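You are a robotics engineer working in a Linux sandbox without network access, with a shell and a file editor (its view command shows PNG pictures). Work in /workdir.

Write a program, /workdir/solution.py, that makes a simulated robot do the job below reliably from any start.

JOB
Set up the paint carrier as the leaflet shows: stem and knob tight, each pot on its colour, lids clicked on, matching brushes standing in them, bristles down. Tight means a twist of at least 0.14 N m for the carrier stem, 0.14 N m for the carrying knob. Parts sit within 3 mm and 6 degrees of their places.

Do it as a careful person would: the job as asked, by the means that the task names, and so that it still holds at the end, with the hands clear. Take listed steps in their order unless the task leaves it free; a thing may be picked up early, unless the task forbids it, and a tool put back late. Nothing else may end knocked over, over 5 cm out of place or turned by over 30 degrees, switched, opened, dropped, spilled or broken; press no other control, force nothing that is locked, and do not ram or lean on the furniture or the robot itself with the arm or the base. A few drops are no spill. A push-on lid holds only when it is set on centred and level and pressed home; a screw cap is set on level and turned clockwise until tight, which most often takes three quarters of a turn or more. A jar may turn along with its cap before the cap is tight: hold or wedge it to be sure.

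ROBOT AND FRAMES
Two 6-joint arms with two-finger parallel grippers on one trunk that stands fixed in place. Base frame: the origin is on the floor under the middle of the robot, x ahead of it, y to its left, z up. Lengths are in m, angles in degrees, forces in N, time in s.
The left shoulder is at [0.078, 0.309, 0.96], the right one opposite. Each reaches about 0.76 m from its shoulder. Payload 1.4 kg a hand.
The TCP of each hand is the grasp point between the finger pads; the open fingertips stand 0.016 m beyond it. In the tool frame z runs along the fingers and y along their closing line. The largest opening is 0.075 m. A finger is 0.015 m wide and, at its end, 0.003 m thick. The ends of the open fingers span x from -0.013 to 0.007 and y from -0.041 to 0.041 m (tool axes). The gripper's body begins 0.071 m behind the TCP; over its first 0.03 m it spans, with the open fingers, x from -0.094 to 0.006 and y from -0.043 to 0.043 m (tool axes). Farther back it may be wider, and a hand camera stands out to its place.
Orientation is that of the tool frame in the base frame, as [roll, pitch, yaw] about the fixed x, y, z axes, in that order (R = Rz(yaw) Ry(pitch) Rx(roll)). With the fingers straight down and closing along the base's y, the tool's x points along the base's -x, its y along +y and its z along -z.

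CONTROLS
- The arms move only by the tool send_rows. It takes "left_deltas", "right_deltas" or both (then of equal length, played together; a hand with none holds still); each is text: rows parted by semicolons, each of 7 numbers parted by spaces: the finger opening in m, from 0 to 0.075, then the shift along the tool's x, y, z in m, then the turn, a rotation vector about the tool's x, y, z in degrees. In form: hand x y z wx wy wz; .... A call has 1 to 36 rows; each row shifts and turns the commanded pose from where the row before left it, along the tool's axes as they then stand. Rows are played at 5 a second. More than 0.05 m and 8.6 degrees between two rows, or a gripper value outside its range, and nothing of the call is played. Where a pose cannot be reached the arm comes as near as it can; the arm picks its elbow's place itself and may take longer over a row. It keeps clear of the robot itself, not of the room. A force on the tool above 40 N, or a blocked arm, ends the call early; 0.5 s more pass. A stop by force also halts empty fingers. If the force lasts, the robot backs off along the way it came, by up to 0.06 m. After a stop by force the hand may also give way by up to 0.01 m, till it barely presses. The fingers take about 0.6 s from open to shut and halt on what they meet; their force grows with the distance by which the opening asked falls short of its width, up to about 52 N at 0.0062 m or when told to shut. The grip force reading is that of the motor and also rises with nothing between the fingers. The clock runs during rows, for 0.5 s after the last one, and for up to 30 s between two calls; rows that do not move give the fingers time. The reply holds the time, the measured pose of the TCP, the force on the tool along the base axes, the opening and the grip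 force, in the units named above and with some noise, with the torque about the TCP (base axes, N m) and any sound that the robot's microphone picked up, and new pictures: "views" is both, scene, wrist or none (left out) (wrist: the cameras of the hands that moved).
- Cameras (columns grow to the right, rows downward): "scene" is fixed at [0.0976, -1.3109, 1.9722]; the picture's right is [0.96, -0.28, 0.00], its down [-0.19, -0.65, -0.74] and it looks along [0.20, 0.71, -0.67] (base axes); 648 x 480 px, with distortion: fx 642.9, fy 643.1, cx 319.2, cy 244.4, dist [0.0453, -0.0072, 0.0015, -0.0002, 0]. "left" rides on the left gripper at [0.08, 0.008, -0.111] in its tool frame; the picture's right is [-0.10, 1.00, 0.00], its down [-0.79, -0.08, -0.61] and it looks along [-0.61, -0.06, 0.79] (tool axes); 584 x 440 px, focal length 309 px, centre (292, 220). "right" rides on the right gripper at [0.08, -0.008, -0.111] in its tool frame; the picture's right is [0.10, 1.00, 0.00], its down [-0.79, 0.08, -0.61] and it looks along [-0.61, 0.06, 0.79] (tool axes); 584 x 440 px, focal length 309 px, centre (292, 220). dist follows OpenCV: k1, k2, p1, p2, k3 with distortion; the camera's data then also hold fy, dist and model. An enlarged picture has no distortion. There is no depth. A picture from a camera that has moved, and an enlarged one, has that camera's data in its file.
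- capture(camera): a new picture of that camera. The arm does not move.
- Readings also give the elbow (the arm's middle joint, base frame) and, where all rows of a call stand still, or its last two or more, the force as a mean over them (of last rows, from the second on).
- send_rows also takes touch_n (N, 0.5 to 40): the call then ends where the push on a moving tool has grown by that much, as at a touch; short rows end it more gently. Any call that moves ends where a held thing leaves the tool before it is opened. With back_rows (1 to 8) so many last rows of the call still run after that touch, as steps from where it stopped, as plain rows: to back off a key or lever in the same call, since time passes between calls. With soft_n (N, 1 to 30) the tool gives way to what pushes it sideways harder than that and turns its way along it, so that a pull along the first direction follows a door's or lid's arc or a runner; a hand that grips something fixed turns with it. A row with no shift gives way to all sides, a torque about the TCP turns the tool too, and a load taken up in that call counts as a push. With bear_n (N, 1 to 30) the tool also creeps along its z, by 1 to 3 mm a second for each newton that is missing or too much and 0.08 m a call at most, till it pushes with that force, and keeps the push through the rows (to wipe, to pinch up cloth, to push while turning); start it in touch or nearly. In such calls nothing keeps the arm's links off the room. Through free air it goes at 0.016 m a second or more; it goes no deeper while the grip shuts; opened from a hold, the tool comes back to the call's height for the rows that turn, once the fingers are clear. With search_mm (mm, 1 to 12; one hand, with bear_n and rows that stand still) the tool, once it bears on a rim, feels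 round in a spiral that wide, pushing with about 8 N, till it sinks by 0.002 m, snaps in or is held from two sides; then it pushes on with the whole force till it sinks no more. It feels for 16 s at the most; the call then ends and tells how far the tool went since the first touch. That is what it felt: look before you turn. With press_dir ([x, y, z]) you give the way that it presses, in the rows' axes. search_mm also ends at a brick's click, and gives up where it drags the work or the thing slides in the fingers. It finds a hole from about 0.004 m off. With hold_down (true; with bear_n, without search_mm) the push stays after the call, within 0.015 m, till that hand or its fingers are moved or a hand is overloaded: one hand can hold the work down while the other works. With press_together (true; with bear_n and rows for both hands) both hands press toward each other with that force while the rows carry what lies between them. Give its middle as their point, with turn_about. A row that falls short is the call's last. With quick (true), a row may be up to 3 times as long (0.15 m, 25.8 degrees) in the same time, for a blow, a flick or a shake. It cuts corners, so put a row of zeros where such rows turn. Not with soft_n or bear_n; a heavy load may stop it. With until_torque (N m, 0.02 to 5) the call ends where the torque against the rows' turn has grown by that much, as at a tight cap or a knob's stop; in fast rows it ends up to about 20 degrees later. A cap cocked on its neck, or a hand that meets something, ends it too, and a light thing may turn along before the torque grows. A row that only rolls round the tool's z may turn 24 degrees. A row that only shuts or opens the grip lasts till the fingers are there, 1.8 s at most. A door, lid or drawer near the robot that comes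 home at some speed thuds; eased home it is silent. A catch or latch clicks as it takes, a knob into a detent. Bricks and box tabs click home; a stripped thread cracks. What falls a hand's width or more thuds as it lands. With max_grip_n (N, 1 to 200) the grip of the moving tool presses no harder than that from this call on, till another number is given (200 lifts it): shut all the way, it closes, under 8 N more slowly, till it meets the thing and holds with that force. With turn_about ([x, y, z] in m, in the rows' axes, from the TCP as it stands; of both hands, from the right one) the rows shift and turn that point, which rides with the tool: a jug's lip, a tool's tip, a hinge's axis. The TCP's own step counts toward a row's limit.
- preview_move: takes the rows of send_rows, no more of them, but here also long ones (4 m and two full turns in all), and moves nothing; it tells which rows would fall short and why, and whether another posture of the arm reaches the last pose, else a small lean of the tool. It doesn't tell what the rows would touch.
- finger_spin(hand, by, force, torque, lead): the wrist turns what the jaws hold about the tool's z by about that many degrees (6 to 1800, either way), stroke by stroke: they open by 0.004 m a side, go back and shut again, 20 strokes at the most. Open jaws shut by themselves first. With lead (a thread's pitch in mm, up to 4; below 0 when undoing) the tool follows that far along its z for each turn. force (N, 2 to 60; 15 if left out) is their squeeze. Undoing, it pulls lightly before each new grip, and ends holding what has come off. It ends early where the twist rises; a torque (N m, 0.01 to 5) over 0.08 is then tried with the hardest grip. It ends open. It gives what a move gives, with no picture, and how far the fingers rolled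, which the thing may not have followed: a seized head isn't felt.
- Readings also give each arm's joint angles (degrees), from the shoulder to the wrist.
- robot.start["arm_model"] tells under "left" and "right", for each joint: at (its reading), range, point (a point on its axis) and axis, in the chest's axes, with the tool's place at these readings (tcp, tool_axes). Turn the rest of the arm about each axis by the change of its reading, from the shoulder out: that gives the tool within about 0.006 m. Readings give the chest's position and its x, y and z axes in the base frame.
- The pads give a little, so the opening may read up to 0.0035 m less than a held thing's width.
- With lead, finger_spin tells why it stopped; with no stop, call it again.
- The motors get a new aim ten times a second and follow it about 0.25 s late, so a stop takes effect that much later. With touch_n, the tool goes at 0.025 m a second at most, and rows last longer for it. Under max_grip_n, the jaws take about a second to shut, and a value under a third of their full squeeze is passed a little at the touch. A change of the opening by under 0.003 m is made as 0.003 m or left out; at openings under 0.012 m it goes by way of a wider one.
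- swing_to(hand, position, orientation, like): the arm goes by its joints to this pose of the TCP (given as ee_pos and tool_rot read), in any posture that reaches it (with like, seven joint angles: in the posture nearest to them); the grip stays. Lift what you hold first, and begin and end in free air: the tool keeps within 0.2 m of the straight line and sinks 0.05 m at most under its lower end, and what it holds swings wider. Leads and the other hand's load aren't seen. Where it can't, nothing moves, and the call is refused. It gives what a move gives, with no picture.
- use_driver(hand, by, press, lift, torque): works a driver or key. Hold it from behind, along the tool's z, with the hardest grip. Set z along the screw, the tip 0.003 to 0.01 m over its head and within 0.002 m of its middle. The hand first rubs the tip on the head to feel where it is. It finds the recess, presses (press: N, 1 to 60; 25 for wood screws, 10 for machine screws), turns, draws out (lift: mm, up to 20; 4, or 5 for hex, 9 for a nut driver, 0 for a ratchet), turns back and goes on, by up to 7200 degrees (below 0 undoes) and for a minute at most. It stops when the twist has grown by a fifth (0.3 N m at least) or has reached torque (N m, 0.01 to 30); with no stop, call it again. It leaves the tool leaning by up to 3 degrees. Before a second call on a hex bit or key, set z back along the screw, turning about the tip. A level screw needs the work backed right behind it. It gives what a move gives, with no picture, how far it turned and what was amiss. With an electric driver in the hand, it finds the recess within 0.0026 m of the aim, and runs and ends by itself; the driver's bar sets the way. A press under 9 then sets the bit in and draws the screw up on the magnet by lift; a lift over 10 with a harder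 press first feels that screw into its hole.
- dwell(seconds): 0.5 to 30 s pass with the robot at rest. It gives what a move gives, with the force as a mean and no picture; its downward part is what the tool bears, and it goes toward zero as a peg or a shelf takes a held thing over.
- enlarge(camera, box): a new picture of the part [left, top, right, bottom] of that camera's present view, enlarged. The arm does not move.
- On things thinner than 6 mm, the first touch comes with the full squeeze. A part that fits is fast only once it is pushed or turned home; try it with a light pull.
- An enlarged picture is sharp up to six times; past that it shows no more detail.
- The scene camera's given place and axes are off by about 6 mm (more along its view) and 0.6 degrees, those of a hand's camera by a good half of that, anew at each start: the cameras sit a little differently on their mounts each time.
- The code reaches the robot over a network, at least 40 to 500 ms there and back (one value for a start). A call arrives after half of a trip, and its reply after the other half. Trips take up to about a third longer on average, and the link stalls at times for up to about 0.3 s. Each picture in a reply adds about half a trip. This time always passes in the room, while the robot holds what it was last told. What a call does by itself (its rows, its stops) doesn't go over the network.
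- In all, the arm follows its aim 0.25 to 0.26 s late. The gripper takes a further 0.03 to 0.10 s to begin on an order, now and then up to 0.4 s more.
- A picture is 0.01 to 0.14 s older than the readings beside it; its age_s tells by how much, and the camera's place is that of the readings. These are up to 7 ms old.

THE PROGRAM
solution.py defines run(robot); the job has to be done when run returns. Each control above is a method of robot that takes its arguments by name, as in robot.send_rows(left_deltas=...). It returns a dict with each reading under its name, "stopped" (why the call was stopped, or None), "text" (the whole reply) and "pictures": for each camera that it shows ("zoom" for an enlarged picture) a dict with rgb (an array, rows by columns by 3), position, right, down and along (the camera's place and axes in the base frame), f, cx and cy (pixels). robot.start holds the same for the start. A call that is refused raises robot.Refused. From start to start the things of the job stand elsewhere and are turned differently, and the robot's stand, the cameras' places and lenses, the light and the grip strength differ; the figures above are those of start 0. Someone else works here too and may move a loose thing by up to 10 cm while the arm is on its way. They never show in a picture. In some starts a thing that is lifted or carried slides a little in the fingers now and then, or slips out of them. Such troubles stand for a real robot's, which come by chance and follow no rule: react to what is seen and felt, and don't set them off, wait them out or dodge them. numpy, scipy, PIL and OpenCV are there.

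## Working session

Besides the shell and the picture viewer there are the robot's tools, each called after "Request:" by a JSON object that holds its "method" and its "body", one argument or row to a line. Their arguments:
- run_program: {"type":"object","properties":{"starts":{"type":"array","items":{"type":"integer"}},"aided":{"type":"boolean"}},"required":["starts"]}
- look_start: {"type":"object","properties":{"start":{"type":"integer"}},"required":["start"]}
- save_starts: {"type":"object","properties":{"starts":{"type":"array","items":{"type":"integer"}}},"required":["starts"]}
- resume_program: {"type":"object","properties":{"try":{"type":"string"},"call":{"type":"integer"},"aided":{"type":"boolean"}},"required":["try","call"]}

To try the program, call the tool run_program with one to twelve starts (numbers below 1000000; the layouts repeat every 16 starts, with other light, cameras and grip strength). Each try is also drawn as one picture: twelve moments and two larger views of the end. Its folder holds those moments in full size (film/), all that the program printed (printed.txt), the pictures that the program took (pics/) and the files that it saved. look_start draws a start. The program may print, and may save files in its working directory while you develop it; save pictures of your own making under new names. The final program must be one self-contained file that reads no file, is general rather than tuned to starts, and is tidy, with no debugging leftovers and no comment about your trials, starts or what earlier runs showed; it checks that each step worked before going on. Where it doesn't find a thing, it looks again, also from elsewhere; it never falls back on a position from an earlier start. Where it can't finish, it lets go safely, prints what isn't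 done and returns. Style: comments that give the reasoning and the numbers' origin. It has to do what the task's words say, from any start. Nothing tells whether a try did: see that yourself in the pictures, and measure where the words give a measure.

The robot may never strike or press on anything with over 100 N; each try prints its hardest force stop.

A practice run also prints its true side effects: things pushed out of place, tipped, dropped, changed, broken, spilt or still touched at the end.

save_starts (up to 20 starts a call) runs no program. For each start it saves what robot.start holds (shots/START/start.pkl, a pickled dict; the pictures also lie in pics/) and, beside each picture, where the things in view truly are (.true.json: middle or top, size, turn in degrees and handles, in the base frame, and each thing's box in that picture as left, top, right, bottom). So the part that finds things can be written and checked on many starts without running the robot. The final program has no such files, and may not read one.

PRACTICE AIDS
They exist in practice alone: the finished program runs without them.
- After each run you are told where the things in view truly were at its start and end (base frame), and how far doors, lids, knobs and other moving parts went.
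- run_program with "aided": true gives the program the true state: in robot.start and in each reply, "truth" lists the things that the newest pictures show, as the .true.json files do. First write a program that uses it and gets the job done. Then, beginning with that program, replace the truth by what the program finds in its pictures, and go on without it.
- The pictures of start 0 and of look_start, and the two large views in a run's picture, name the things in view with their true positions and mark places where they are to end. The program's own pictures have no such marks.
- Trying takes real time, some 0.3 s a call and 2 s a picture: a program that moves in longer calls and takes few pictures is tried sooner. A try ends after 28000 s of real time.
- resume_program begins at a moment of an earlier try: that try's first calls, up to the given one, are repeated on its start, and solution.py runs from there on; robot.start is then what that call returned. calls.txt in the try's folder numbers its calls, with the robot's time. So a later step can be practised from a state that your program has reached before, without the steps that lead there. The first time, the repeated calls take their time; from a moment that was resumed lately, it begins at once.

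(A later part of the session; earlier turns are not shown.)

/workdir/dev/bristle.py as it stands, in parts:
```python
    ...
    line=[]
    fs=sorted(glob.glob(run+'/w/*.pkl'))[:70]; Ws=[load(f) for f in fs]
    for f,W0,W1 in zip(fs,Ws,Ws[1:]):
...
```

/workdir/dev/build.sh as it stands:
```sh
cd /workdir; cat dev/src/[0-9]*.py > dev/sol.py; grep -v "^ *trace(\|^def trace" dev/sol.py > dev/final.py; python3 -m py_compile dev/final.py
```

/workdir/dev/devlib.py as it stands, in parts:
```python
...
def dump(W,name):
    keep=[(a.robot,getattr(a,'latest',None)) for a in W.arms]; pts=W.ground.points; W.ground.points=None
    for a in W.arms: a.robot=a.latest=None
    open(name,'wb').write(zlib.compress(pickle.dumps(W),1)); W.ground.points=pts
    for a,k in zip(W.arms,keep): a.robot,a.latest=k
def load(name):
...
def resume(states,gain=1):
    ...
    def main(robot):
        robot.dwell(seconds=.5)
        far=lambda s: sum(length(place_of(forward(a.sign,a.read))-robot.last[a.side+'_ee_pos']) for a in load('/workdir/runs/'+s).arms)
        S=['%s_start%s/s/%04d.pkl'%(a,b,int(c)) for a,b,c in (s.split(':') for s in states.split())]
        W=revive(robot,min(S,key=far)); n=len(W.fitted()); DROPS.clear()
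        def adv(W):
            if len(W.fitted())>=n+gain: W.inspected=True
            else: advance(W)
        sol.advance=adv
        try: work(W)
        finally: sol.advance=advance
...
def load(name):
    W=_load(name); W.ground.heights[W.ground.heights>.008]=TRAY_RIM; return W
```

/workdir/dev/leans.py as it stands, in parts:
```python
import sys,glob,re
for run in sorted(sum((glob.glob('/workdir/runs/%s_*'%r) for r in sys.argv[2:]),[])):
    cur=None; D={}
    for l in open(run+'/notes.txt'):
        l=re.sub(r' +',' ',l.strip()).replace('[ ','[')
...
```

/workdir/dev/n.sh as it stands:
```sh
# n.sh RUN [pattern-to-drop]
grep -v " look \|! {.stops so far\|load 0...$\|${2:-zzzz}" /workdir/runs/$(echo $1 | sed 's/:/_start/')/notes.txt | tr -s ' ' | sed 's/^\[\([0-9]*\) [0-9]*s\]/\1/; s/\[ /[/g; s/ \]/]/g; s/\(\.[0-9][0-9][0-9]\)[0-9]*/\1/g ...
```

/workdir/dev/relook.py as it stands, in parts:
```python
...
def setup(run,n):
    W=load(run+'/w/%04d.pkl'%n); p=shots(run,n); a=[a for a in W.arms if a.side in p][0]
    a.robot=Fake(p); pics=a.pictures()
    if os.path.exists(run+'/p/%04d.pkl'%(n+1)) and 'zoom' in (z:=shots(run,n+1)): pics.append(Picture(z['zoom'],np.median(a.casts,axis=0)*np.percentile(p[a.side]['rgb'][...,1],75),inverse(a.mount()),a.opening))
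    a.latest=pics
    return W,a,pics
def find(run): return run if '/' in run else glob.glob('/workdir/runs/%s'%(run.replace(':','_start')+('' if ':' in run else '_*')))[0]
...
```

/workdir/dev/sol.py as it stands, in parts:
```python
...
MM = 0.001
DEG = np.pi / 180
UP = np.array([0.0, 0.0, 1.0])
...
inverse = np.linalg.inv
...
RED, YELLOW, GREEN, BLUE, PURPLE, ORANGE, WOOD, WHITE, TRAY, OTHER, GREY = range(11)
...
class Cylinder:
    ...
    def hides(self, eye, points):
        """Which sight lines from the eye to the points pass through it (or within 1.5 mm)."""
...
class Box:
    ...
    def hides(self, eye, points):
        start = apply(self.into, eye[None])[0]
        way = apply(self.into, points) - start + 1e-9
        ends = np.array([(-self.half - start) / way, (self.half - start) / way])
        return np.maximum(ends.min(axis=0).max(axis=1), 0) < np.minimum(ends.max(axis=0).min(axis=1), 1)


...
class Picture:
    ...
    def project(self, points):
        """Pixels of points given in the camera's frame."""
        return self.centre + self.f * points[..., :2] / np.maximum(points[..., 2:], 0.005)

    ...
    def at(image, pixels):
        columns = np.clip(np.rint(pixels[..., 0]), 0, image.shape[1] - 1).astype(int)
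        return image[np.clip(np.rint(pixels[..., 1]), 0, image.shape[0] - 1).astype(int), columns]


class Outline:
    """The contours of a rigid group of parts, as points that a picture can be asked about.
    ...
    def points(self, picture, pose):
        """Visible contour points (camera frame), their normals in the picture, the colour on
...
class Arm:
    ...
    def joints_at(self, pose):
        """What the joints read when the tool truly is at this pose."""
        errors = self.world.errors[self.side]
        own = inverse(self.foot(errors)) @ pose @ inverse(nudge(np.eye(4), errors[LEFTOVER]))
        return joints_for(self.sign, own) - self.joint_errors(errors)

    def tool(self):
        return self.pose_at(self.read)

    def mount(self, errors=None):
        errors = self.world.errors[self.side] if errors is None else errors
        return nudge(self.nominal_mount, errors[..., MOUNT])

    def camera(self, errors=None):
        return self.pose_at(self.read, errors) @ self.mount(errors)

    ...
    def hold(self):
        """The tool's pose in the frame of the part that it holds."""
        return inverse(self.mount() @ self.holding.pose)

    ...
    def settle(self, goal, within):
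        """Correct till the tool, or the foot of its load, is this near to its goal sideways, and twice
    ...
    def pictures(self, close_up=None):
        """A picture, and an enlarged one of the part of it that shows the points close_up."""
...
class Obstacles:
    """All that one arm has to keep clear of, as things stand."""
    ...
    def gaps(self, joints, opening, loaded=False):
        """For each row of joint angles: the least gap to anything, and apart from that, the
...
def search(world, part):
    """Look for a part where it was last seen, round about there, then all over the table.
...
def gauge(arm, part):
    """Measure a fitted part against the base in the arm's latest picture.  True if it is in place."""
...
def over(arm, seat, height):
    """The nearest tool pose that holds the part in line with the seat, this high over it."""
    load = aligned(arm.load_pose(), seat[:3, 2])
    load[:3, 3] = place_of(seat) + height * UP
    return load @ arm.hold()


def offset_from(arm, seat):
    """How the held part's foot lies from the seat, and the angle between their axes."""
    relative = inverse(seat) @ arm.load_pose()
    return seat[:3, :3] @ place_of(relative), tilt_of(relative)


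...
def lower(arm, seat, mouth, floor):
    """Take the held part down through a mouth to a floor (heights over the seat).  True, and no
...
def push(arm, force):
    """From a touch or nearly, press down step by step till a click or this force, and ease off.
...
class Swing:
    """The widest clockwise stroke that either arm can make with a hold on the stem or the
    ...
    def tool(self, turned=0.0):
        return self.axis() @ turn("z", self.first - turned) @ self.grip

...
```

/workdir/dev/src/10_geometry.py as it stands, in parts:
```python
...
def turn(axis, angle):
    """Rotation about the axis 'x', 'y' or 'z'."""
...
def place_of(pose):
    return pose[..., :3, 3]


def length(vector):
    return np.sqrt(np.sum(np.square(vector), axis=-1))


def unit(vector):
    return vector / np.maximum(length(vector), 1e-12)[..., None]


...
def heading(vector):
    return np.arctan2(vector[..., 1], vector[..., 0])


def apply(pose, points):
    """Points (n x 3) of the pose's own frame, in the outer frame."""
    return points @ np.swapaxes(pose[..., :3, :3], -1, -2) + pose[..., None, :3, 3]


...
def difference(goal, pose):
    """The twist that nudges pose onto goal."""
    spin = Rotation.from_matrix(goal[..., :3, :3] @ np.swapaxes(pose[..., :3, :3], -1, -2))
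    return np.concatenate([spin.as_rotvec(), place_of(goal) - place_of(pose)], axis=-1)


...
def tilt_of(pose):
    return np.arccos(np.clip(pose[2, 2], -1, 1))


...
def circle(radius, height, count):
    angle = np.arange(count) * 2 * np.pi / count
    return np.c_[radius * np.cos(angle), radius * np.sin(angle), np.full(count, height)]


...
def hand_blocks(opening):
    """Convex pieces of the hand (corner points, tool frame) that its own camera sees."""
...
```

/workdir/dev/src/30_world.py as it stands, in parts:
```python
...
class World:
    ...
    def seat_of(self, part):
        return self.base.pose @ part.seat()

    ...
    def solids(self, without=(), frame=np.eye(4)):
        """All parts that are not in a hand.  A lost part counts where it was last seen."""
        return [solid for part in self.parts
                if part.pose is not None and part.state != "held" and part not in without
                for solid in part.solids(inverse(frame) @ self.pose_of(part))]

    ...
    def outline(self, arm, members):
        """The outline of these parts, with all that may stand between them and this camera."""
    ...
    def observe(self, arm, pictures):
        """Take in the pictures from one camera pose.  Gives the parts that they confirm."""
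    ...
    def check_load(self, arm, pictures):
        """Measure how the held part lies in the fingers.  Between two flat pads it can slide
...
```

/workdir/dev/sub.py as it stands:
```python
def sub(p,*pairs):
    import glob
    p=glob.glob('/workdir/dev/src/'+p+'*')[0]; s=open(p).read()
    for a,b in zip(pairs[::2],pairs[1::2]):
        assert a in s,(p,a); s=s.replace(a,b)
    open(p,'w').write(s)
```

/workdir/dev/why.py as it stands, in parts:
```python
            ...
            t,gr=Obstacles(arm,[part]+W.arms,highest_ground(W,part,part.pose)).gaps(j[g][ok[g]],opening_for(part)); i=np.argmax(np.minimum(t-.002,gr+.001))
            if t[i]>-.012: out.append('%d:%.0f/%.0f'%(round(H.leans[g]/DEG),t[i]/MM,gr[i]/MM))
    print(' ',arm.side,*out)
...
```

View /workdir/dev/m.png

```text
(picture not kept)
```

```bash
cd /workdir; cat > dev/heldbr.py <<'E'
import sys; sys.path.insert(0,'/workdir/dev')
from relook import *
sol.trace=lambda *a:0
out=[]
for run in sorted(sum((glob.glob('/workdir/runs/%s_*'%r) for r in sys.argv[1:]),[])):
    fs=sorted(glob.glob(run+'/w/*.pkl'))[-90:]
    for f in fs:
        W=load(f)
        if not any(b.state=='held' for b in W.brushes): continue
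        n=int(f[-8:-4]); W,a,pics=setup(run,n)
        if a.holding is None: continue
        W.check_load(a,pics); P=a.holding.pose; pic=pics[-1]
        face=unit(place_of(inverse(P))*[1,1,0])*.004
        pts=apply(P,face+np.outer(np.arange(1,52,2)*MM,UP))
        hid=any(s.hides(np.zeros(3),pts[3:4])[0] for s in W.solids(frame=a.camera()))
        out.append((run,n,a.holding.colour,hid,''.join('RYGBPOw.t?'[l] for l in pic.at(pic.label,pic.project(pts)))))
pickle.dump(out,open('/tmp/heldbr.pkl','wb'))
vis=[o for o in out if not o[3]]
print(len(out),len(vis),collections.Counter(o[4][:7].count('w') for o in vis))
for o in vis:
    if o[4][:7].count('w')<4: print(o[0][14:].replace('_start',':'),o[1],o[4])
print([o[4] for o in vis[::40]])
E
python3 dev/heldbr.py 043 044 | head -70
```

```text
544 420 Counter({6: 291, 7: 66, 5: 42, 0: 17, 4: 2, 1: 2})
043:200 872 ......PPPPPPPPPPPPPPPPPPPP
043:200 877 .....?PPPPPPPPPPPPPPPPPPPP
043:200 884 ....PPPPPPPPPPPPPPPPPPPPPP
043:200 893 ...?PPPPPPPPPPPPPPPPPPPPPP
043:200 900 ...?PPPPPPPPPPPPPPPPPPPPPP
044:219 842 ...PPPPPPPPPPPPPPPPPPPPPPP
044:219 845 ????..wwwwww.....?PPPPPPPP
044:219 851 ??????wwwwww......?PPPPPPP
044:219 858 ....??PPPPPPPPPPPPPPPPPPP?
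044:219 862 .....?PPPPPPPPPPPPPPPPPPPP
044:219 865 .....PPPPPPPPPPPPPPPPPPPPP
044:219 874 .?PPPPPPPPPPPPPPPPPPPPPPP?
044:219 883 ..?PPPPPPPPPPPPPPPPPPPPPPP
044:219 886 ..?PPPPPPPPPPPPPPPPPPPPPPP
044:219 1011 ??GGGGGGGGGGG?GGG?G???????
044:219 1019 .?GGGGGGGGGGGGGGGGGG??????
044:219 1026 ..??GGGGGGGGGGGGGGGG??????
044:219 1035 ..?GGGGGGGGGGGGGG?????????
044:219 1039 .???????????GG????????????
['.wwwwww?......RRRRRRRRRRRR', '.wwwwww?......BBBBBBBBBBBB', 'Ywwwwwww.......YYYYYYYYYYY', '?wwwwwww.......YYYYYYYYYYY', '.wwwwww?......?PPPPPPPPPPP', '.wwwwwww......BBBBBBBBBBBB', '?wwwwwww.......???????????', 'wwwwwwww......wYYYYYYYYYYY', '?wwwwww?.......???P??PP?PP', 'Ywwwwwww.......YYYYYYYYYYY', 'wwwwwww......wYYYYYYYYYYYY']
```

```bash
cd /workdir; cat > /tmp/e.py <<'E'
import sys; sys.path.insert(0,'/workdir/dev')
from sub import sub
sub('20','''        blocks = [apply(tool_in_camera, block) for block in hand_blocks(opening)]
        self.above_palm, self.free = self.outside(blocks[:1]), self.outside(blocks)

    def outside(self, blocks):
''','''        blocks, eye = hand_blocks(opening), place_of(inverse(tool_in_camera))
        self.free = self.outside(tool_in_camera, blocks)
        # A finger hides some of its load only if the camera is not between the two fingers.
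        self.load_free = self.outside(tool_in_camera, [block for block in blocks
                                                       if block[:, 1].min() < eye[1] < block[:, 1].max()])

    def outside(self, pose, blocks):
''','''cv2.convexHull(self.project(block).astype(np.int32)), 0)''','''cv2.convexHull(self.project(apply(pose, block)).astype(np.int32)), 0)''',
'''    The camera looks in between the fingers, so these hide nothing of a part that they hold."""''','''    held: whether the camera's own hand holds the group."""''',
'picture.above_palm if','picture.load_free if',
'''def best_of(matches):''','''def tip_shows(picture, part, pose):
    """A brush's handle looks much the same either way round, or leaning along the line of sight,
    so the near side of its bristles has to be seen as well."""
    near_side = 0.004 * unit(place_of(inverse(pose)) * [1, 1, 0])
    bristles = apply(pose, near_side + np.outer(np.linspace(0.001, 0.013, 7), UP))
    return part.kind != "brush" or np.sum(picture.at(picture.label, picture.project(bristles)) == WOOD) >= 4


def best_of(matches):''')
sub('30','''        if part.kind == "brush":
            # The handle looks the same either way round.
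            bristles = apply(match.pose, np.outer(np.linspace(0.002, 0.014, 7), UP))
            if np.sum(picture.at(picture.label, picture.project(bristles)) == WOOD) < 3:
                return False
        return match.support > 0.72 and shown > 0.65 and len(points) >= 16
''','''        return match.support > 0.72 and shown > 0.65 and len(points) >= 16 and tip_shows(picture, part, match.pose)
''',
'''        to_beat = max(match.support + 0.1, 0.8) if match and match.support > 0.6 else 0.65
''','''        tip_hidden = any(solid.hides(np.zeros(3), place_of(part.pose)[None])[0] for solid in outline.in_the_way)
        likely = match and match.support > 0.6 and (tip_hidden or tip_shows(pictures[-1], part, match.pose))
        to_beat = max(match.support + 0.1, 0.8) if likely else 0.65
''',
'''            if rival and rival.support > to_beat:
''','''            if rival and rival.support > to_beat and tip_shows(pictures[-1], part, rival.pose):
''')
E
python3 /tmp/e.py; sh dev/build.sh; cat > dev/heldbr2.py <<'E'
import sys; sys.path.insert(0,'/workdir/dev')
from relook import *
T=[]; sol.trace=lambda *a:T.append(a)
S={0:[],1:[]}; np.set_printoptions(precision=1)
for run,n,c,hid,s in pickle.load(open('/tmp/heldbr.pkl','rb')):
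    W,a,pics=setup(run,n); T.clear(); P0=a.holding.pose; ok=W.check_load(a,pics)
    d=difference(a.mount()@a.holding.pose,a.mount()@P0)/np.repeat([DEG,MM],3); t=tip_shows(pics[-1],a.holding,a.holding.pose)
    if T: S[hid].append(float(T[0][1]))
    if not ok or length(d[3:])>2.5 or not hid and (s[:7].count('w')<4 or not t): print(run[14:].replace('_start',':'),n,'hid' if hid else '',T and T[0][1],t,d[[1,3,4,5]])
print({k:np.percentile(v,[0,5,50,95]).round(2).tolist() for k,v in S.items()})
E
python3 dev/heldbr2.py | head -60
```

```text
043:200 872  0.96 True [-2.4 -3.4 -1.  -4.5]
043:200 877  0.96 True [-2.8 -4.2 -1.3 -5.6]
043:200 884  0.93 False [0.9 0.7 0.  0.8]
043:200 893  0.92 True [-3.8 -5.2 -1.3 -6.6]
043:200 900  0.95 True [-3.9 -5.2 -1.4 -6.7]
043:200 911 hid 0.96 False [-2.1 -3.5 -0.8 -3.6]
043:200 1036 hid 0.91 False [-1.3 -2.2 -0.5 -2.2]
044:214 731  0.83 True [ 1.1 -4.2 -0.3  1.7]
044:214 767  0.96 False [-1.9 -2.6 -0.7 -3.7]
044:214 773  0.88 False [-0.1 -0.3 -0.7 -0.3]
044:214 802  0.95 False [-1.2 -2.  -0.8 -2.2]
044:214 832  0.97 False [-1.3 -2.3 -0.6 -2.9]
044:214 835  0.93 False [-0.2 -0.4 -0.2 -0.4]
044:214 843  0.93 False [-0.2 -0.4 -0.4 -0.4]
044:214 881  0.96 False [-0.8 -1.2 -0.5 -1.7]
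044:214 902 hid 0.88 False [-1.2 -1.9 -0.9 -2.4]
044:219 842  0.88 True [ 3.2  2.3 -0.2  4.9]
044:219 845  0.91 True [ 2.6  1.8 -0.6  2.9]
044:219 851  0.93 True [ 2.3  1.4 -1.2  2.4]
044:219 858  0.93 False [ 1.   0.5 -1.6  1.1]
044:219 862  0.92 True [-2.1 -4.3 -1.5 -4.5]
044:219 865  0.92 True [-2.4 -4.5 -1.6 -4.8]
044:219 874  0.90 False [-0.5 -1.6 -0.8 -1.3]
044:219 883  0.93 True [-3.8 -5.8 -1.7 -6.6]
044:219 886  0.94 True [-3.8 -5.5 -1.7 -6.5]
044:219 1011  0.80 False [-0.1 -0.3  0.9 -0.3]
044:219 1019  0.89 True [-4.5 -5.5 -1.6 -8.7]
044:219 1026  0.88 False [-0.3 -0.4 -0.1 -0.4]
044:219 1035  0.90 True [-4.2 -4.8 -1.7 -8.4]
044:219 1039  0.87 True [-4.  -4.7 -1.7 -8.6]
044:221 811 hid 0.94 False [-1.1 -1.8 -0.6 -1.7]
{0: [0.76, 0.85, 0.94, 0.98], 1: [0.72, 0.81, 0.91, 0.98]}
```

```bash
cd /workdir; cat > /tmp/z.py <<'E'
import sys; sys.path.insert(0,'/workdir/dev')
from relook import *
ims=[]
for arg in sys.argv[1:]:
    if ':' in arg: r=arg; continue
    W,a,pics=setup(find(r),int(arg)); pic=pics[-1]
    b=pic.project(Outline([(a.holding,np.eye(4))],[],True).points(pic,a.holding.pose)[0])
    W.check_load(a,pics); e=pic.project(Outline([(a.holding,np.eye(4))],[],True).points(pic,a.holding.pose)[0])
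    im=cv2.resize(np.clip(pic.rgb[...,::-1]*255,0,255).astype(np.uint8),None,fx=2,fy=2,interpolation=cv2.INTER_CUBIC)
    for pts,col in ((b[::2],(255,255,0)),(e[::2],(255,0,255))):
        for u in pts*2+.5: cv2.circle(im,(int(u[0]*16),int(u[1]*16)),14,col,-1,cv2.LINE_AA,4)
    c=(2*(e.min(axis=0)+e.max(axis=0))/2).astype(int); im=cv2.copyMakeBorder(im,500,500,500,500,0); ims.append(im[c[1]+90:c[1]+910,c[0]+360:c[0]+640])
cv2.imwrite('/workdir/dev/m.png',np.hstack(ims))
E
python3 /tmp/z.py 044:214 731 767 832 044:219 842 858
```

```text
load 0.83 [ 1.13 -0.06  0.02 -0.7   2.21  3.91]
load 0.96 [-1.9  -0.42  0.05 -0.9   4.25 -1.35]
load 0.97 [-1.26 -0.34  0.03 -0.83  3.54 -0.97]
load 0.88 [ 3.15  0.18  0.21  0.01 -4.79  2.44]
load 0.93 [ 1.05 -0.49  0.25 -1.6  -1.17  0.51]
```

View /workdir/dev/m.png

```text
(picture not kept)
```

```bash
cd /workdir; cp dev/src_043/20_vision.py dev/src/20_vision.py; cat > /tmp/e.py <<'E'
import sys; sys.path.insert(0,'/workdir/dev')
from sub import sub
sub('20','''def best_of(matches):''','''def tip_shows(picture, part, pose):
    """A brush's handle looks much the same either way round, or leaning along the line of sight,
    so the near side of its bristles has to be seen as well."""
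    near_side = 0.004 * unit(place_of(inverse(pose)) * [1, 1, 0])
    bristles = apply(pose, near_side + np.outer(np.linspace(0.001, 0.013, 7), UP))
    return part.kind != "brush" or np.sum(picture.at(picture.label, picture.project(bristles)) == WOOD) >= 4


def best_of(matches):''','so these hide nothing of a part','so these hide little of a part')
E
python3 /tmp/e.py; sh dev/build.sh; python3 dev/heldbr2.py | head -60;  sh dev/n.sh 044:219 lower | awk '$1>=827 && $1<=898' | cut -c1-90;  sh dev/n.sh 043:200 lower | awk '$1>=850 && $1<=915' | cut -c1-90
```

```text
043:200 863 hid 0.93 False [2.1 3.4 1.  3.8]
043:200 872  0.77 True [-1.3 -2.3 -0.  -2. ]
043:200 877  0.82 True [-1.7 -2.9 -0.2 -3. ]
043:200 884  0.89 False [0.8 0.6 0.1 0.9]
043:200 893  0.80 True [-3.8 -5.1 -0.9 -5.6]
043:200 900  0.76 True [-3.8 -5.2 -0.1 -6.8]
043:200 956 hid 0.78 False [-3.5 -4.7 -1.4 -6. ]
043:200 1036 hid 0.86 False [1.4 2.5 1.  2.5]
044:214 802  0.68 False [ 1.5 -3.5  0.   3.5]
044:219 842  0.67 True [2.9 1.5 0.5 5.7]
044:219 845  0.60 False [0.2 0.1 0.6 0.2]
044:219 851  0.60 False [ 0.  -0.3  0.3 -0.1]
044:219 858  0.80 False [4.6 6.2 0.3 7.8]
044:219 862  0.70 True [-1.7 -3.8 -1.1 -3.3]
044:219 865  0.81 False [ 0.1 -0.   0.1  0.1]
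044:219 874  0.86 False [1.  0.9 0.1 1.5]
044:219 883  0.82 False [-0.1 -0.5 -0.1 -0.3]
044:219 886  0.83 False [-0.  -0.1 -0.1 -0.1]
044:219 1011  0.76 False [-0.3 -0.7  0.7 -0.6]
044:219 1019  0.83 False [-0.   0.   0.1  0. ]
044:219 1026  0.81 False [-0.5 -0.7 -0.1 -0.6]
044:219 1035  0.82 False [0.1 0.4 0.1 0.3]
044:219 1039  0.79 True [-4.7 -6.5 -1.2 -6.6]
044:221 857 hid 0.95 False [-1.9 -2.9 -0.6 -3.2]
{0: [0.6, 0.74, 0.83, 0.93], 1: [0.72, 0.77, 0.85, 0.94]}
827 gauge red brush [0.18 -0.52 -1.83] 1.4 0.75
827 MOVE 2.6 purple brush right 4 lean -62 turn 0.0 None
840 held [-0.04 -0.13 0.06 -0.09 -0.04 -0.41] 0.01
843 load 0.60 [0.53 0.28 0.03 0.51 -1.29 0.34]
846 line_up [0.87 -1.79 56.1] 0.8
852 line_up [-0.23 -0.38 54.25] 0.1
859 load 0.80 [4.59 0.41 0.16 0.86 -9.61 2.41]
859 in [9.8 -4.77 49.67] 5.4
863 line_up [-0.97 0.36 54.55] 0.1
866 line_up [-0.7 0.5 55.47] 0.1
875 load 0.85 [1.09 0.11 0.02 0.22 -1.79 0.66]
875 in [4.16 -2.54 49.37] 3.0
884 line_up [-1.19 1.82 55.86] 0.5
887 line_up [-0.32 0.81 56.18] 0.2
896 in [3.98 -3.35 1.12] 1.1
898 gauge purple brush [-0.61 0.23 -0.9] 3.3 0.74
898 MOVE 4.5 yellow brush right 1 lean -62 turn 0.0 None
852 line_up [-0.59 0.04 55.11] 0.4
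864 load 0.93 [2.09 0.49 -0.02 1.32 -4.87 1.]
864 in [-3.71 6.91 2.3] 3.8
873 load 0.90 [0.41 0.24 -0.18 0.52 -1.12 0.17]
873 line_up [-1.32 1.11 55.94] 0.5
878 line_up [0.28 0.73 55.47] 0.5
885 load 0.89 [0.79 0.08 -0.09 0.17 -1. 0.32]
885 in [-1.02 2.48 51.35] 2.7
894 line_up [-1.49 -1.74 54.5] 0.4
901 line_up [0.07 -0.01 56.87] 0.2
912 in [-2.6 5.17 2.26] 1.6
914 gauge purple brush [-0.36 -0.21 1.84] 2.5 0.81
914 MOVE 4.7 yellow brush right 1 lean -62 turn 40.0 None
```

```bash
cd /workdir; cat > /tmp/e.py <<'E'
import sys; sys.path.insert(0,'/workdir/dev')
from sub import sub
sub('20','''    so the near side of its bristles has to be seen as well."""
    near_side = 0.004 * unit(place_of(inverse(pose)) * [1, 1, 0])
    bristles = apply(pose, near_side + np.outer(np.linspace(0.001, 0.013, 7), UP))
    return part.kind != "brush" or np.sum(picture.at(picture.label, picture.project(bristles)) == WOOD) >= 4
''','''    so most of one of three lines along the near side of its bristles has to be seen as well."""
    sides = pose @ turn("z", heading(place_of(inverse(pose))) + np.array([-45, 0, 45]) * DEG)
    label = picture.at(picture.label, picture.project(apply(sides, np.linspace([4, 0, 1], [4, 0, 13], 7) * MM)))
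    return part.kind != "brush" or np.mean(label == WOOD, axis=1).max() > 0.5
''')
sub('30','''        tip_hidden = any(solid.hides(np.zeros(3), place_of(part.pose)[None])[0] for solid in outline.in_the_way)
        likely = match and match.support > 0.6 and (tip_hidden or tip_shows(pictures[-1], part, match.pose))
        to_beat = max(match.support + 0.1, 0.8) if likely else 0.65
''','''        fits = match is not None and match.support > 0.6
        if fits and part.kind == "brush" and any(solid.hides(np.zeros(3), place_of(part.pose)[None])[0]
                                                 for solid in outline.in_the_way):
            return True     # with its tip in the pot, it shows that it is there, but not how it leans
        to_beat = max(match.support + 0.1, 0.8) if fits and tip_shows(pictures[-1], part, match.pose) else 0.65
''')
sub('80','''        (_, _, height), tilt = offset_from(arm, world.seat_of(part))
''','''        (*sideways, height), tilt = offset_from(arm, world.seat_of(part))
''','''    if part.kind == "lid":
        push(arm, 26)
''','''    if part.kind == "lid":
        push(arm, 26)
    elif part.kind == "brush" and length(sideways) > 0.002:
        # The lid's hole is 0.047 m up, so each millimetre that the tip is off leans the brush by 1.2 degrees.
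        arm.settle(over(arm, world.seat_of(part), 0.004), 0.001)
        lower(arm, seat, handling.entry, handling.rest)
''')
sub('65','''    """Whether a part at this pose is down on its seat within the 3 mm and 6 degrees of the job,
    less a degree for doubt.  Then its mate centres it and keeps it from sitting lower, so in
    those directions the limits only have to cover a picture's error in depth."""
''','''    """Whether a part at this pose is down on its seat within the 3 mm and 6 degrees of the job,
    less a degree for doubt; a brush's tip is 3 mm off at 5 degrees already, and the round knob hardly
    shows its tilt.  Its mate centres a part and keeps it from sitting lower, so in those directions
    the limits only have to cover a picture's error in depth."""
''','''(25 if part.kind == "knob" else 5) * DEG)''','''{"knob": 25, "brush": 4}.get(part.kind, 5) * DEG)''')
E
python3 /tmp/e.py; sh dev/build.sh; python3 dev/heldbr2.py | head -60; cat > dev/when.py <<'E'
import sys; sys.path.insert(0,'/workdir/dev')
from relook import *
T=[]; sol.trace=lambda *a:T.append(a)
run=find(sys.argv[1]); out=[]
for f in sorted(glob.glob(run+'/w/*.pkl')):
    n=int(f[-8:-4])
    if not int(sys.argv[3])<=n<=int(sys.argv[4]): continue
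    W,a,pics=setup(run,n); p=[p for p in W.parts if str(p)==sys.argv[2]][0]
    if p.state!='fitted': continue
    W.observe(a,pics); T.clear(); gauge(a,p); out.append('%d:%s'%(n,'-' if not T else T[0][3] if len(T[0])>4 else 'x'))
print(*out)
E
python3 dev/when.py 044:216 "green brush" 820 965; sh dev/n.sh 044:216 "lower\|line_up" | awk '$1>=826' | cut -c1-90
```

```text
043:200 872  0.77 True [-1.3 -2.3 -0.  -2. ]
043:200 877  0.82 True [-1.7 -2.9 -0.2 -3. ]
043:200 884  [] False [0. 0. 0. 0.]
043:200 893  0.80 True [-3.8 -5.1 -0.9 -5.6]
043:200 900  0.76 True [-3.8 -5.2 -0.1 -6.8]
044:219 842  0.67 True [2.9 1.5 0.5 5.7]
044:219 845  0.60 False [0.2 0.1 0.6 0.2]
044:219 851  0.60 False [ 0.  -0.3  0.3 -0.1]
044:219 858  [] False [0. 0. 0. 0.]
044:219 862  0.70 True [-1.7 -3.8 -1.1 -3.3]
044:219 865  0.81 False [ 0.1 -0.   0.1  0.1]
044:219 874  [] False [0. 0. 0. 0.]
044:219 883  0.82 False [-0.1 -0.5 -0.1 -0.3]
044:219 886  0.83 False [-0.  -0.1 -0.1 -0.1]
044:219 1011  0.76 False [-0.3 -0.7  0.7 -0.6]
044:219 1019  0.83 False [-0.   0.   0.1  0. ]
044:219 1026  [] False [0. 0. 0. 0.]
044:219 1035  0.82 False [0.1 0.4 0.1 0.3]
044:219 1039  0.79 True [-4.7 -6.5 -1.2 -6.6]
827:0.3 830:1.0 832:- 839:- 842:- 845:- 849:- 852:x 857:x 863:x 872:7.2 875:7.4 878:x 881:4.3 885:x 889:4.7 893:8.3 897:6.4
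827 gauge green brush [0.18 0.04 -0.11] 0.3 0.65
827 MOVE 6.1 blue brush right 3 lean -62 turn 59.999 None
839 MOVE 2.7 blue brush right 3 lean -62 turn 0.0 None
850 held [-0.18 0.07 -0.05 -0.07 0.02 -0.53] 0.009
873 in [-0.51 0.73 -0.13] 0.4
875 gauge blue brush [0.33 0.6 0.1] 0.1 0.79
878 gauge knob [0.07 -0.43 0.1] 0.1 0.97
878 gauge lid [0.92 -0.79 -2.58] 0.2 0.70
878 gauge lid [0.21 -0.9 -6.79] 0.3 0.92
878 gauge lid [-0.22 -0.33 -0.64] 0.2 0.75
878 gauge lid [-1.35 -1. -2.45] 0.2 0.85
878 gauge lid [0.18 -1.18 -0.95] 0.3 1.00
881 gauge stem [-0. 0.01 1.49] 0.3 0.93
898 inspect red brush 4 [-0.29 1.58 -0.99] 0.1
898 inspect yellow brush 4 [-0.46 -0.16 1.07] 0.3
898 inspect green brush 4 [0.05 -3.41 0.17] 8.0
914 examine green brush [0.3 -0.1 0.08] (array([295.71, -98.77, 82.28]), array([-0.04, -0.
921 push 32 2.0 [-1.19 2.82 4.68] [2.05 2.84 3.56] [-0.8 0.07 0.07] 
922 push 32 4.0 [-1.3 1.69 7.98] [2.1 3.01 2.89] [-1.08 0.06 0.14] 
923 push 32 6.0 [0.62 -0.31 12.] [1.93 3.42 2.22] [-0.42 0.17 0.1] 
924 push 32 8.0 [-1.44 2.66 11.38] [1.88 3.48 2.2] [-0.49 0.31 0.14] 
925 push 32 10.0 [-1.55 3.6 14.84] [1.57 3.16 1.82] [-1.02 0.26 0.05] 
926 push 32 12.0 [-0.62 1.4 18.76] [1.1 3.57 0.9] [-0.54 0.38 0.07] 
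927 push 32 14.0 [-1.17 3.04 20.81] [1.04 3.96 0.31] [-0.26 0.5 0.05] 
928 push 32 16.0 [-1.47 3.23 22.64] [1.18 4.05 0.07] [-0.41 0.51 0.1] 
929 push 32 18.0 [-0.94 2.7 25.97] [0.8 4.78 -0.98] [-0.35 0.66 0.1] 
930 push 32 19.6 [-1.25 3. 27.14] [0.42 5.84 -1.75] [-0.53 0.71 0.03] 
931 push 32 21.0 [-0.94 2.22 28.09] [0.26 6.18 -3.46] [-0.37 0.68 0.] 
932 push 32 22.2 [-0.61 2.24 27.98] [0.09 6.61 -4.2] [-0.3 0.74 0.02] 
933 push 32 23.4 [-1.22 2.61 28.49] [-0.18 6.93 -4.85] [-0.46 0.81 0.07] 
934 push 32 24.5 [-0.7 2.82 27.93] [-0.19 6.89 -5.39] [-0.47 0.79 0.04] 
935 push 32 25.7 [-0.87 2.67 29.98] [-0.44 7.22 -6.56] [-0.48 0.77 0.02] 
936 push 32 26.7 [-1.72 3.99 30.03] [-0.38 6.91 -6.63] [-0.97 0.88 -0.08] 
937 push 32 27.7 [-0.86 2.51 32.57] [-0.43 7.1 -7.07] [-1.05 0.87 -0.05] 
938 push 32 28.7 [-0.5 2.36 34.06] [-0.7 7.38 -7.47] [-0.49 1.03 -0.07] 
941 gauge lid [-0.98 1.87 -0.44] 0.2 0.84
941 SETBACK the green brush is not seen standing straight in its pot
964 examine green brush [0.29 -0.09 0.08] (array([296.33, -96.11, 83.61]), array([-0.05, -
964 MOVE 2.7 green brush right 2 lean -55 turn 0.0 None
967 SETBACK the green brush is not seen where it was
969 MOVE 5.5 green brush right 2 lean 45 turn 0.0 None
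983 load 0.99 [0.37 0. -0.16 -0.57 1.52 0.2]
983 held [0.13 0.36 -0.13 -1.37 -0.44 -0.78] 0.010
995 in [1.84 2.45 1.49] 0.4
997 gauge green brush [-0.67 -0.01 1.45] 0.9 0.69
1000 gauge knob [0.42 -0.94 -0.73] 0.1 0.97
1000 gauge lid [0.67 -0.95 -1.04] 0.0 0.57
1000 gauge lid [1.1 -1.08 -6.18] 0.2 0.94
1000 gauge lid [-0.38 -0.25 0.3] 0.1 0.71
1000 gauge lid [-0.89 -1.23 -3.33] 0.2 0.93
1000 gauge lid [-0.15 -0.73 -0.75] 0.2 1.00
1003 gauge stem [-0.1 0. 1.26] 0.2 0.93
1020 inspect red brush 4 [-0.29 1.62 -0.21] 0.1
1020 inspect yellow brush 4 [-1.01 -0.83 4.78] 0.7
1036 examine yellow brush [0.22 -0.07 0.09] (array([219.36, -72.53, 85.46]), array([-0. , 
1036 inspect green brush 4 [-0.1 -1.24 1.08] 3.3
1036 inspect blue brush 4 [1.02 0.39 0.74] 0.8
1036 inspect purple brush 3 [0.68 0.86 0.57] 0.4
1037 END real 2240Traceback (most recent call last):
  File "/workdir/dev/heldbr2.py", line 10, in <module>
    print({k:np.percentile(v,[0,5,50,95]).round(2).tolist() for k,v in S.items()})
             ~~~~~~~~~~~~~^^^^^^^^^^^^^^^
    return _quantile_unchecked(
        a, q, axis, out, overwrite_input, method, keepdims, weights)
    return _ureduce(a,
                    func=_quantile_ureduce_func,
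    ...<5 lines>...
                    overwrite_input=overwrite_input,
                    method=method)
    r = func(a, **kwargs)
    result = _quantile(arr,
                       quantiles=q,
    ...<2 lines>...
                       out=out,
                       weights=wgt)
    slices_having_nans = np.isnan(arr[-1, ...])
                                  ~~~^^^^^^^^^
IndexError: index -1 is out of bounds for axis 0 with size 0
```

```bash
cd /workdir; python3 dev/relook.py 044:216 830 832 839 852 857 872 >/dev/null; python3 dev/when.py 043:200 "red brush" 820 1100;  sh dev/n.sh 043:200 "lower\|line_up\|load\|held" | awk '$1>=820' | grep MOVE | cut -c1-90
```

```text
834:0.5 837:- 840:- 845:- 848:0.4 851:0.4 863:0.5 872:0.9 877:0.8 884:0.7 893:1.3 900:1.1 911:0.4 914:0.6 917:0.7 919:0.7 926:3.8 929:- 932:- 936:- 939:3.7 943:3.8 956:3.7 959:4.1 962:3.8 964:x 971:x 974:- 977:- 982:- 985:1.2 988:1.2 995:- 998:- 1001:- 1003:3.5 1010:3.7 1013:- 1016:- 1020:- 1023:2.1 1026:1.0 1036:- 1039:- 1042:3.7 1045:3.4 1049:4.0 1053:5.1 1057:4.2 1061:4.6
834 MOVE 1.5 purple brush right 4 lean -62 turn 0.0 None
914 MOVE 4.7 yellow brush right 1 lean -62 turn 40.0 None
926 MOVE 1.6 yellow brush right 1 lean -62 turn 0.0 None
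959 MOVE 4.7 green brush right 2 lean -55 turn 80.0 None
971 MOVE 1.2 green brush right 2 lean -55 turn 0.0 None
998 MOVE 4.7 blue brush right 3 lean -55 turn 59.999 None
1010 MOVE 1.4 blue brush right 3 lean -55 turn 0.0 None
```

View /workdir/dev/m.png

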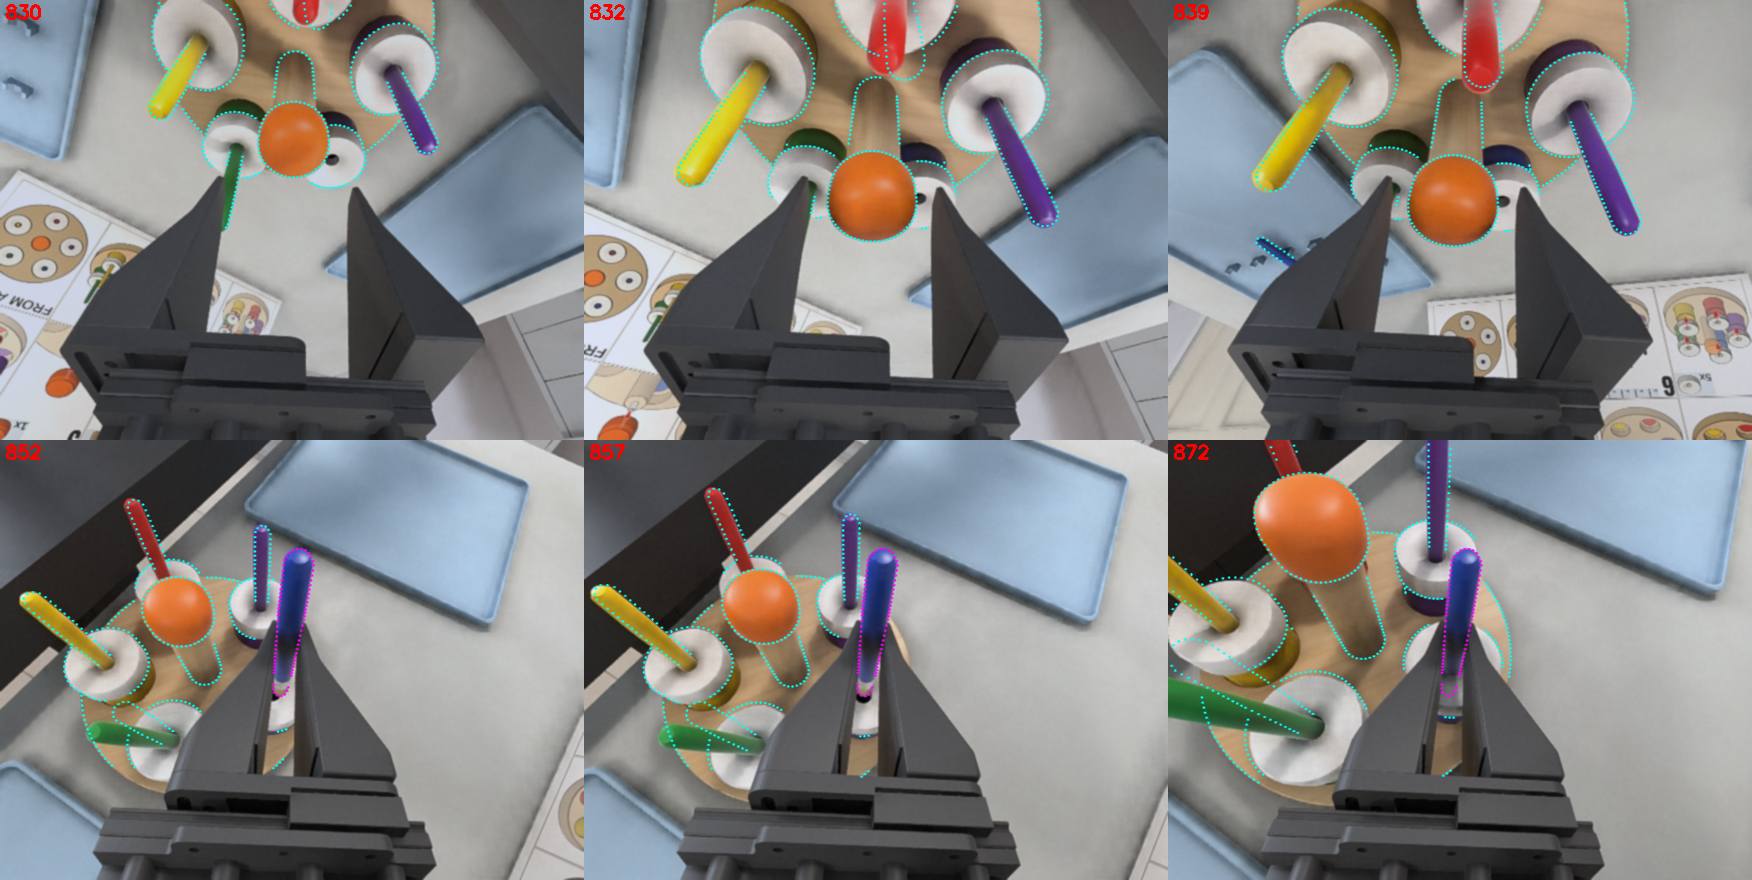

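```bash
cd /workdir; cat > dev/turngap.py <<'E'
import sys,re; sys.path.insert(0,'/workdir/dev')
from relook import *
sol.trace=lambda *a:0
for run in sorted(sum((glob.glob('/workdir/runs/%s_*'%r) for r in sys.argv[1:]),[])):
    out=[]
    for l in open(run+'/notes.txt'):
        m=re.search(r'\[(\d+) .*MOVE \S+ \w+ brush .* turn (\S+)',l)
        if m and float(m[2])>0:
            W=load(run+'/s/%04d.pkl'%int(m[1])); k=sum(b.state=='fitted' for b in W.brushes)
            if not k: continue
            ang=float(m[2])*DEG; s=Swing(W,W.knob); c=int(np.ceil(ang/s.angle)); g=[]
            for i in range(c):
                j=s.arm.joints_at(s.tool(max(s.angle-ang/c,0)))[None]; O=Obstacles(s.arm,[W.knob]+W.arms)
                g.append('%.0f/%.0f'%tuple(O.gaps(j,w)[0][0]/MM for w in (.06,.04))); W.base.pose=W.base.pose@turn('z',-ang/c)
            out.append('%s(%db lean%.0f of%.0f %s)'%(m[1],k,HANDLING['knob'].leans[W.knob.tried[-1][1]]/DEG,s.angle/DEG,' '.join(g)))
    print(run[14:].replace('_start',':'),*out)
E
python3 dev/turngap.py 043 044
```

```text
043:200 914(2b lean10 of160 17/9) 959(3b lean10 of160 17/9) 998(4b lean10 of160 17/9)
043:201 854(3b lean20 of150 17/8)
043:202 874(4b lean10 of160 16/9)
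043:203 865(3b lean30 of140 14/8) 909(4b lean30 of140 14/8)
043:204 1014(4b lean20 of160 17/8)
043:205 806(4b lean10 of160 15/9)
043:206
043:207 813(4b lean10 of160 17/9)
043:208 890(4b lean10 of160 16/9)
043:209 809(4b lean10 of160 15/9)
043:210 868(4b lean10 of160 17/9)
043:211 885(3b lean30 of130 17/8)
044:200 739(2b lean10 of160 17/9) 784(3b lean10 of160 17/9) 829(4b lean10 of160 15/9)
044:212 802(4b lean10 of160 15/9)
044:213 883(3b lean20 of150 17/8) 929(4b lean20 of150 17/8)
044:214 855(4b lean10 of160 17/9)
044:215 864(4b lean20 of150 17/8)
044:216 730(2b lean10 of160 17/9) 785(3b lean10 of160 15/9) 827(4b lean10 of160 17/9)
044:217 931(4b lean20 of160 17/8)
044:218 914(4b lean10 of160 16/9)
044:219 963(4b lean30 of130 15/8)
044:220 927(4b lean20 of150 17/8)
044:221 814(4b lean10 of160 17/9)
044:222
```

```bash
cd /workdir; cat > /tmp/e.py <<'E'
import sys; sys.path.insert(0,'/workdir/dev')
from sub import sub
sub('65','''        if brush.state == "loose":
            # What has knocked the brush may have wedged its pot askew in the well.
''','''        if brush.state == "loose" and (tilt_of(brush.pose) > 10 * DEG or brush.searches):
            # If it leans this far, or again, a knock may have wedged its pot askew in the well.
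''')
E
python3 /tmp/e.py; sh dev/build.sh; ls runs/044_start217/w | head -45 | sed 's/.pkl//' | tr '\n' ' '; python3 dev/relook.py 044:217 $(ls runs/044_start217/w | sed 's/.pkl//; s/^0*//' | sed -n '1p;2p;9p;10p;11p;28p') | cut -c1-100
```

```text
0002 0004 0006 0008 0010 0012 0014 0016 0018 0020 0022 0024 0026 0028 0030 0032 0034 0036 0038 0040 0042 0044 0046 0048 0050 0052 0054 0056 0058 0060 0062 0064 0066 0068 0070 0072 0074 0076 0079 0081 0083 0085 0087 0089 0091 2 [] miss []
4 [] miss []
18 [] miss []
20 [] miss []
22 [] miss []
56 [] miss []
```

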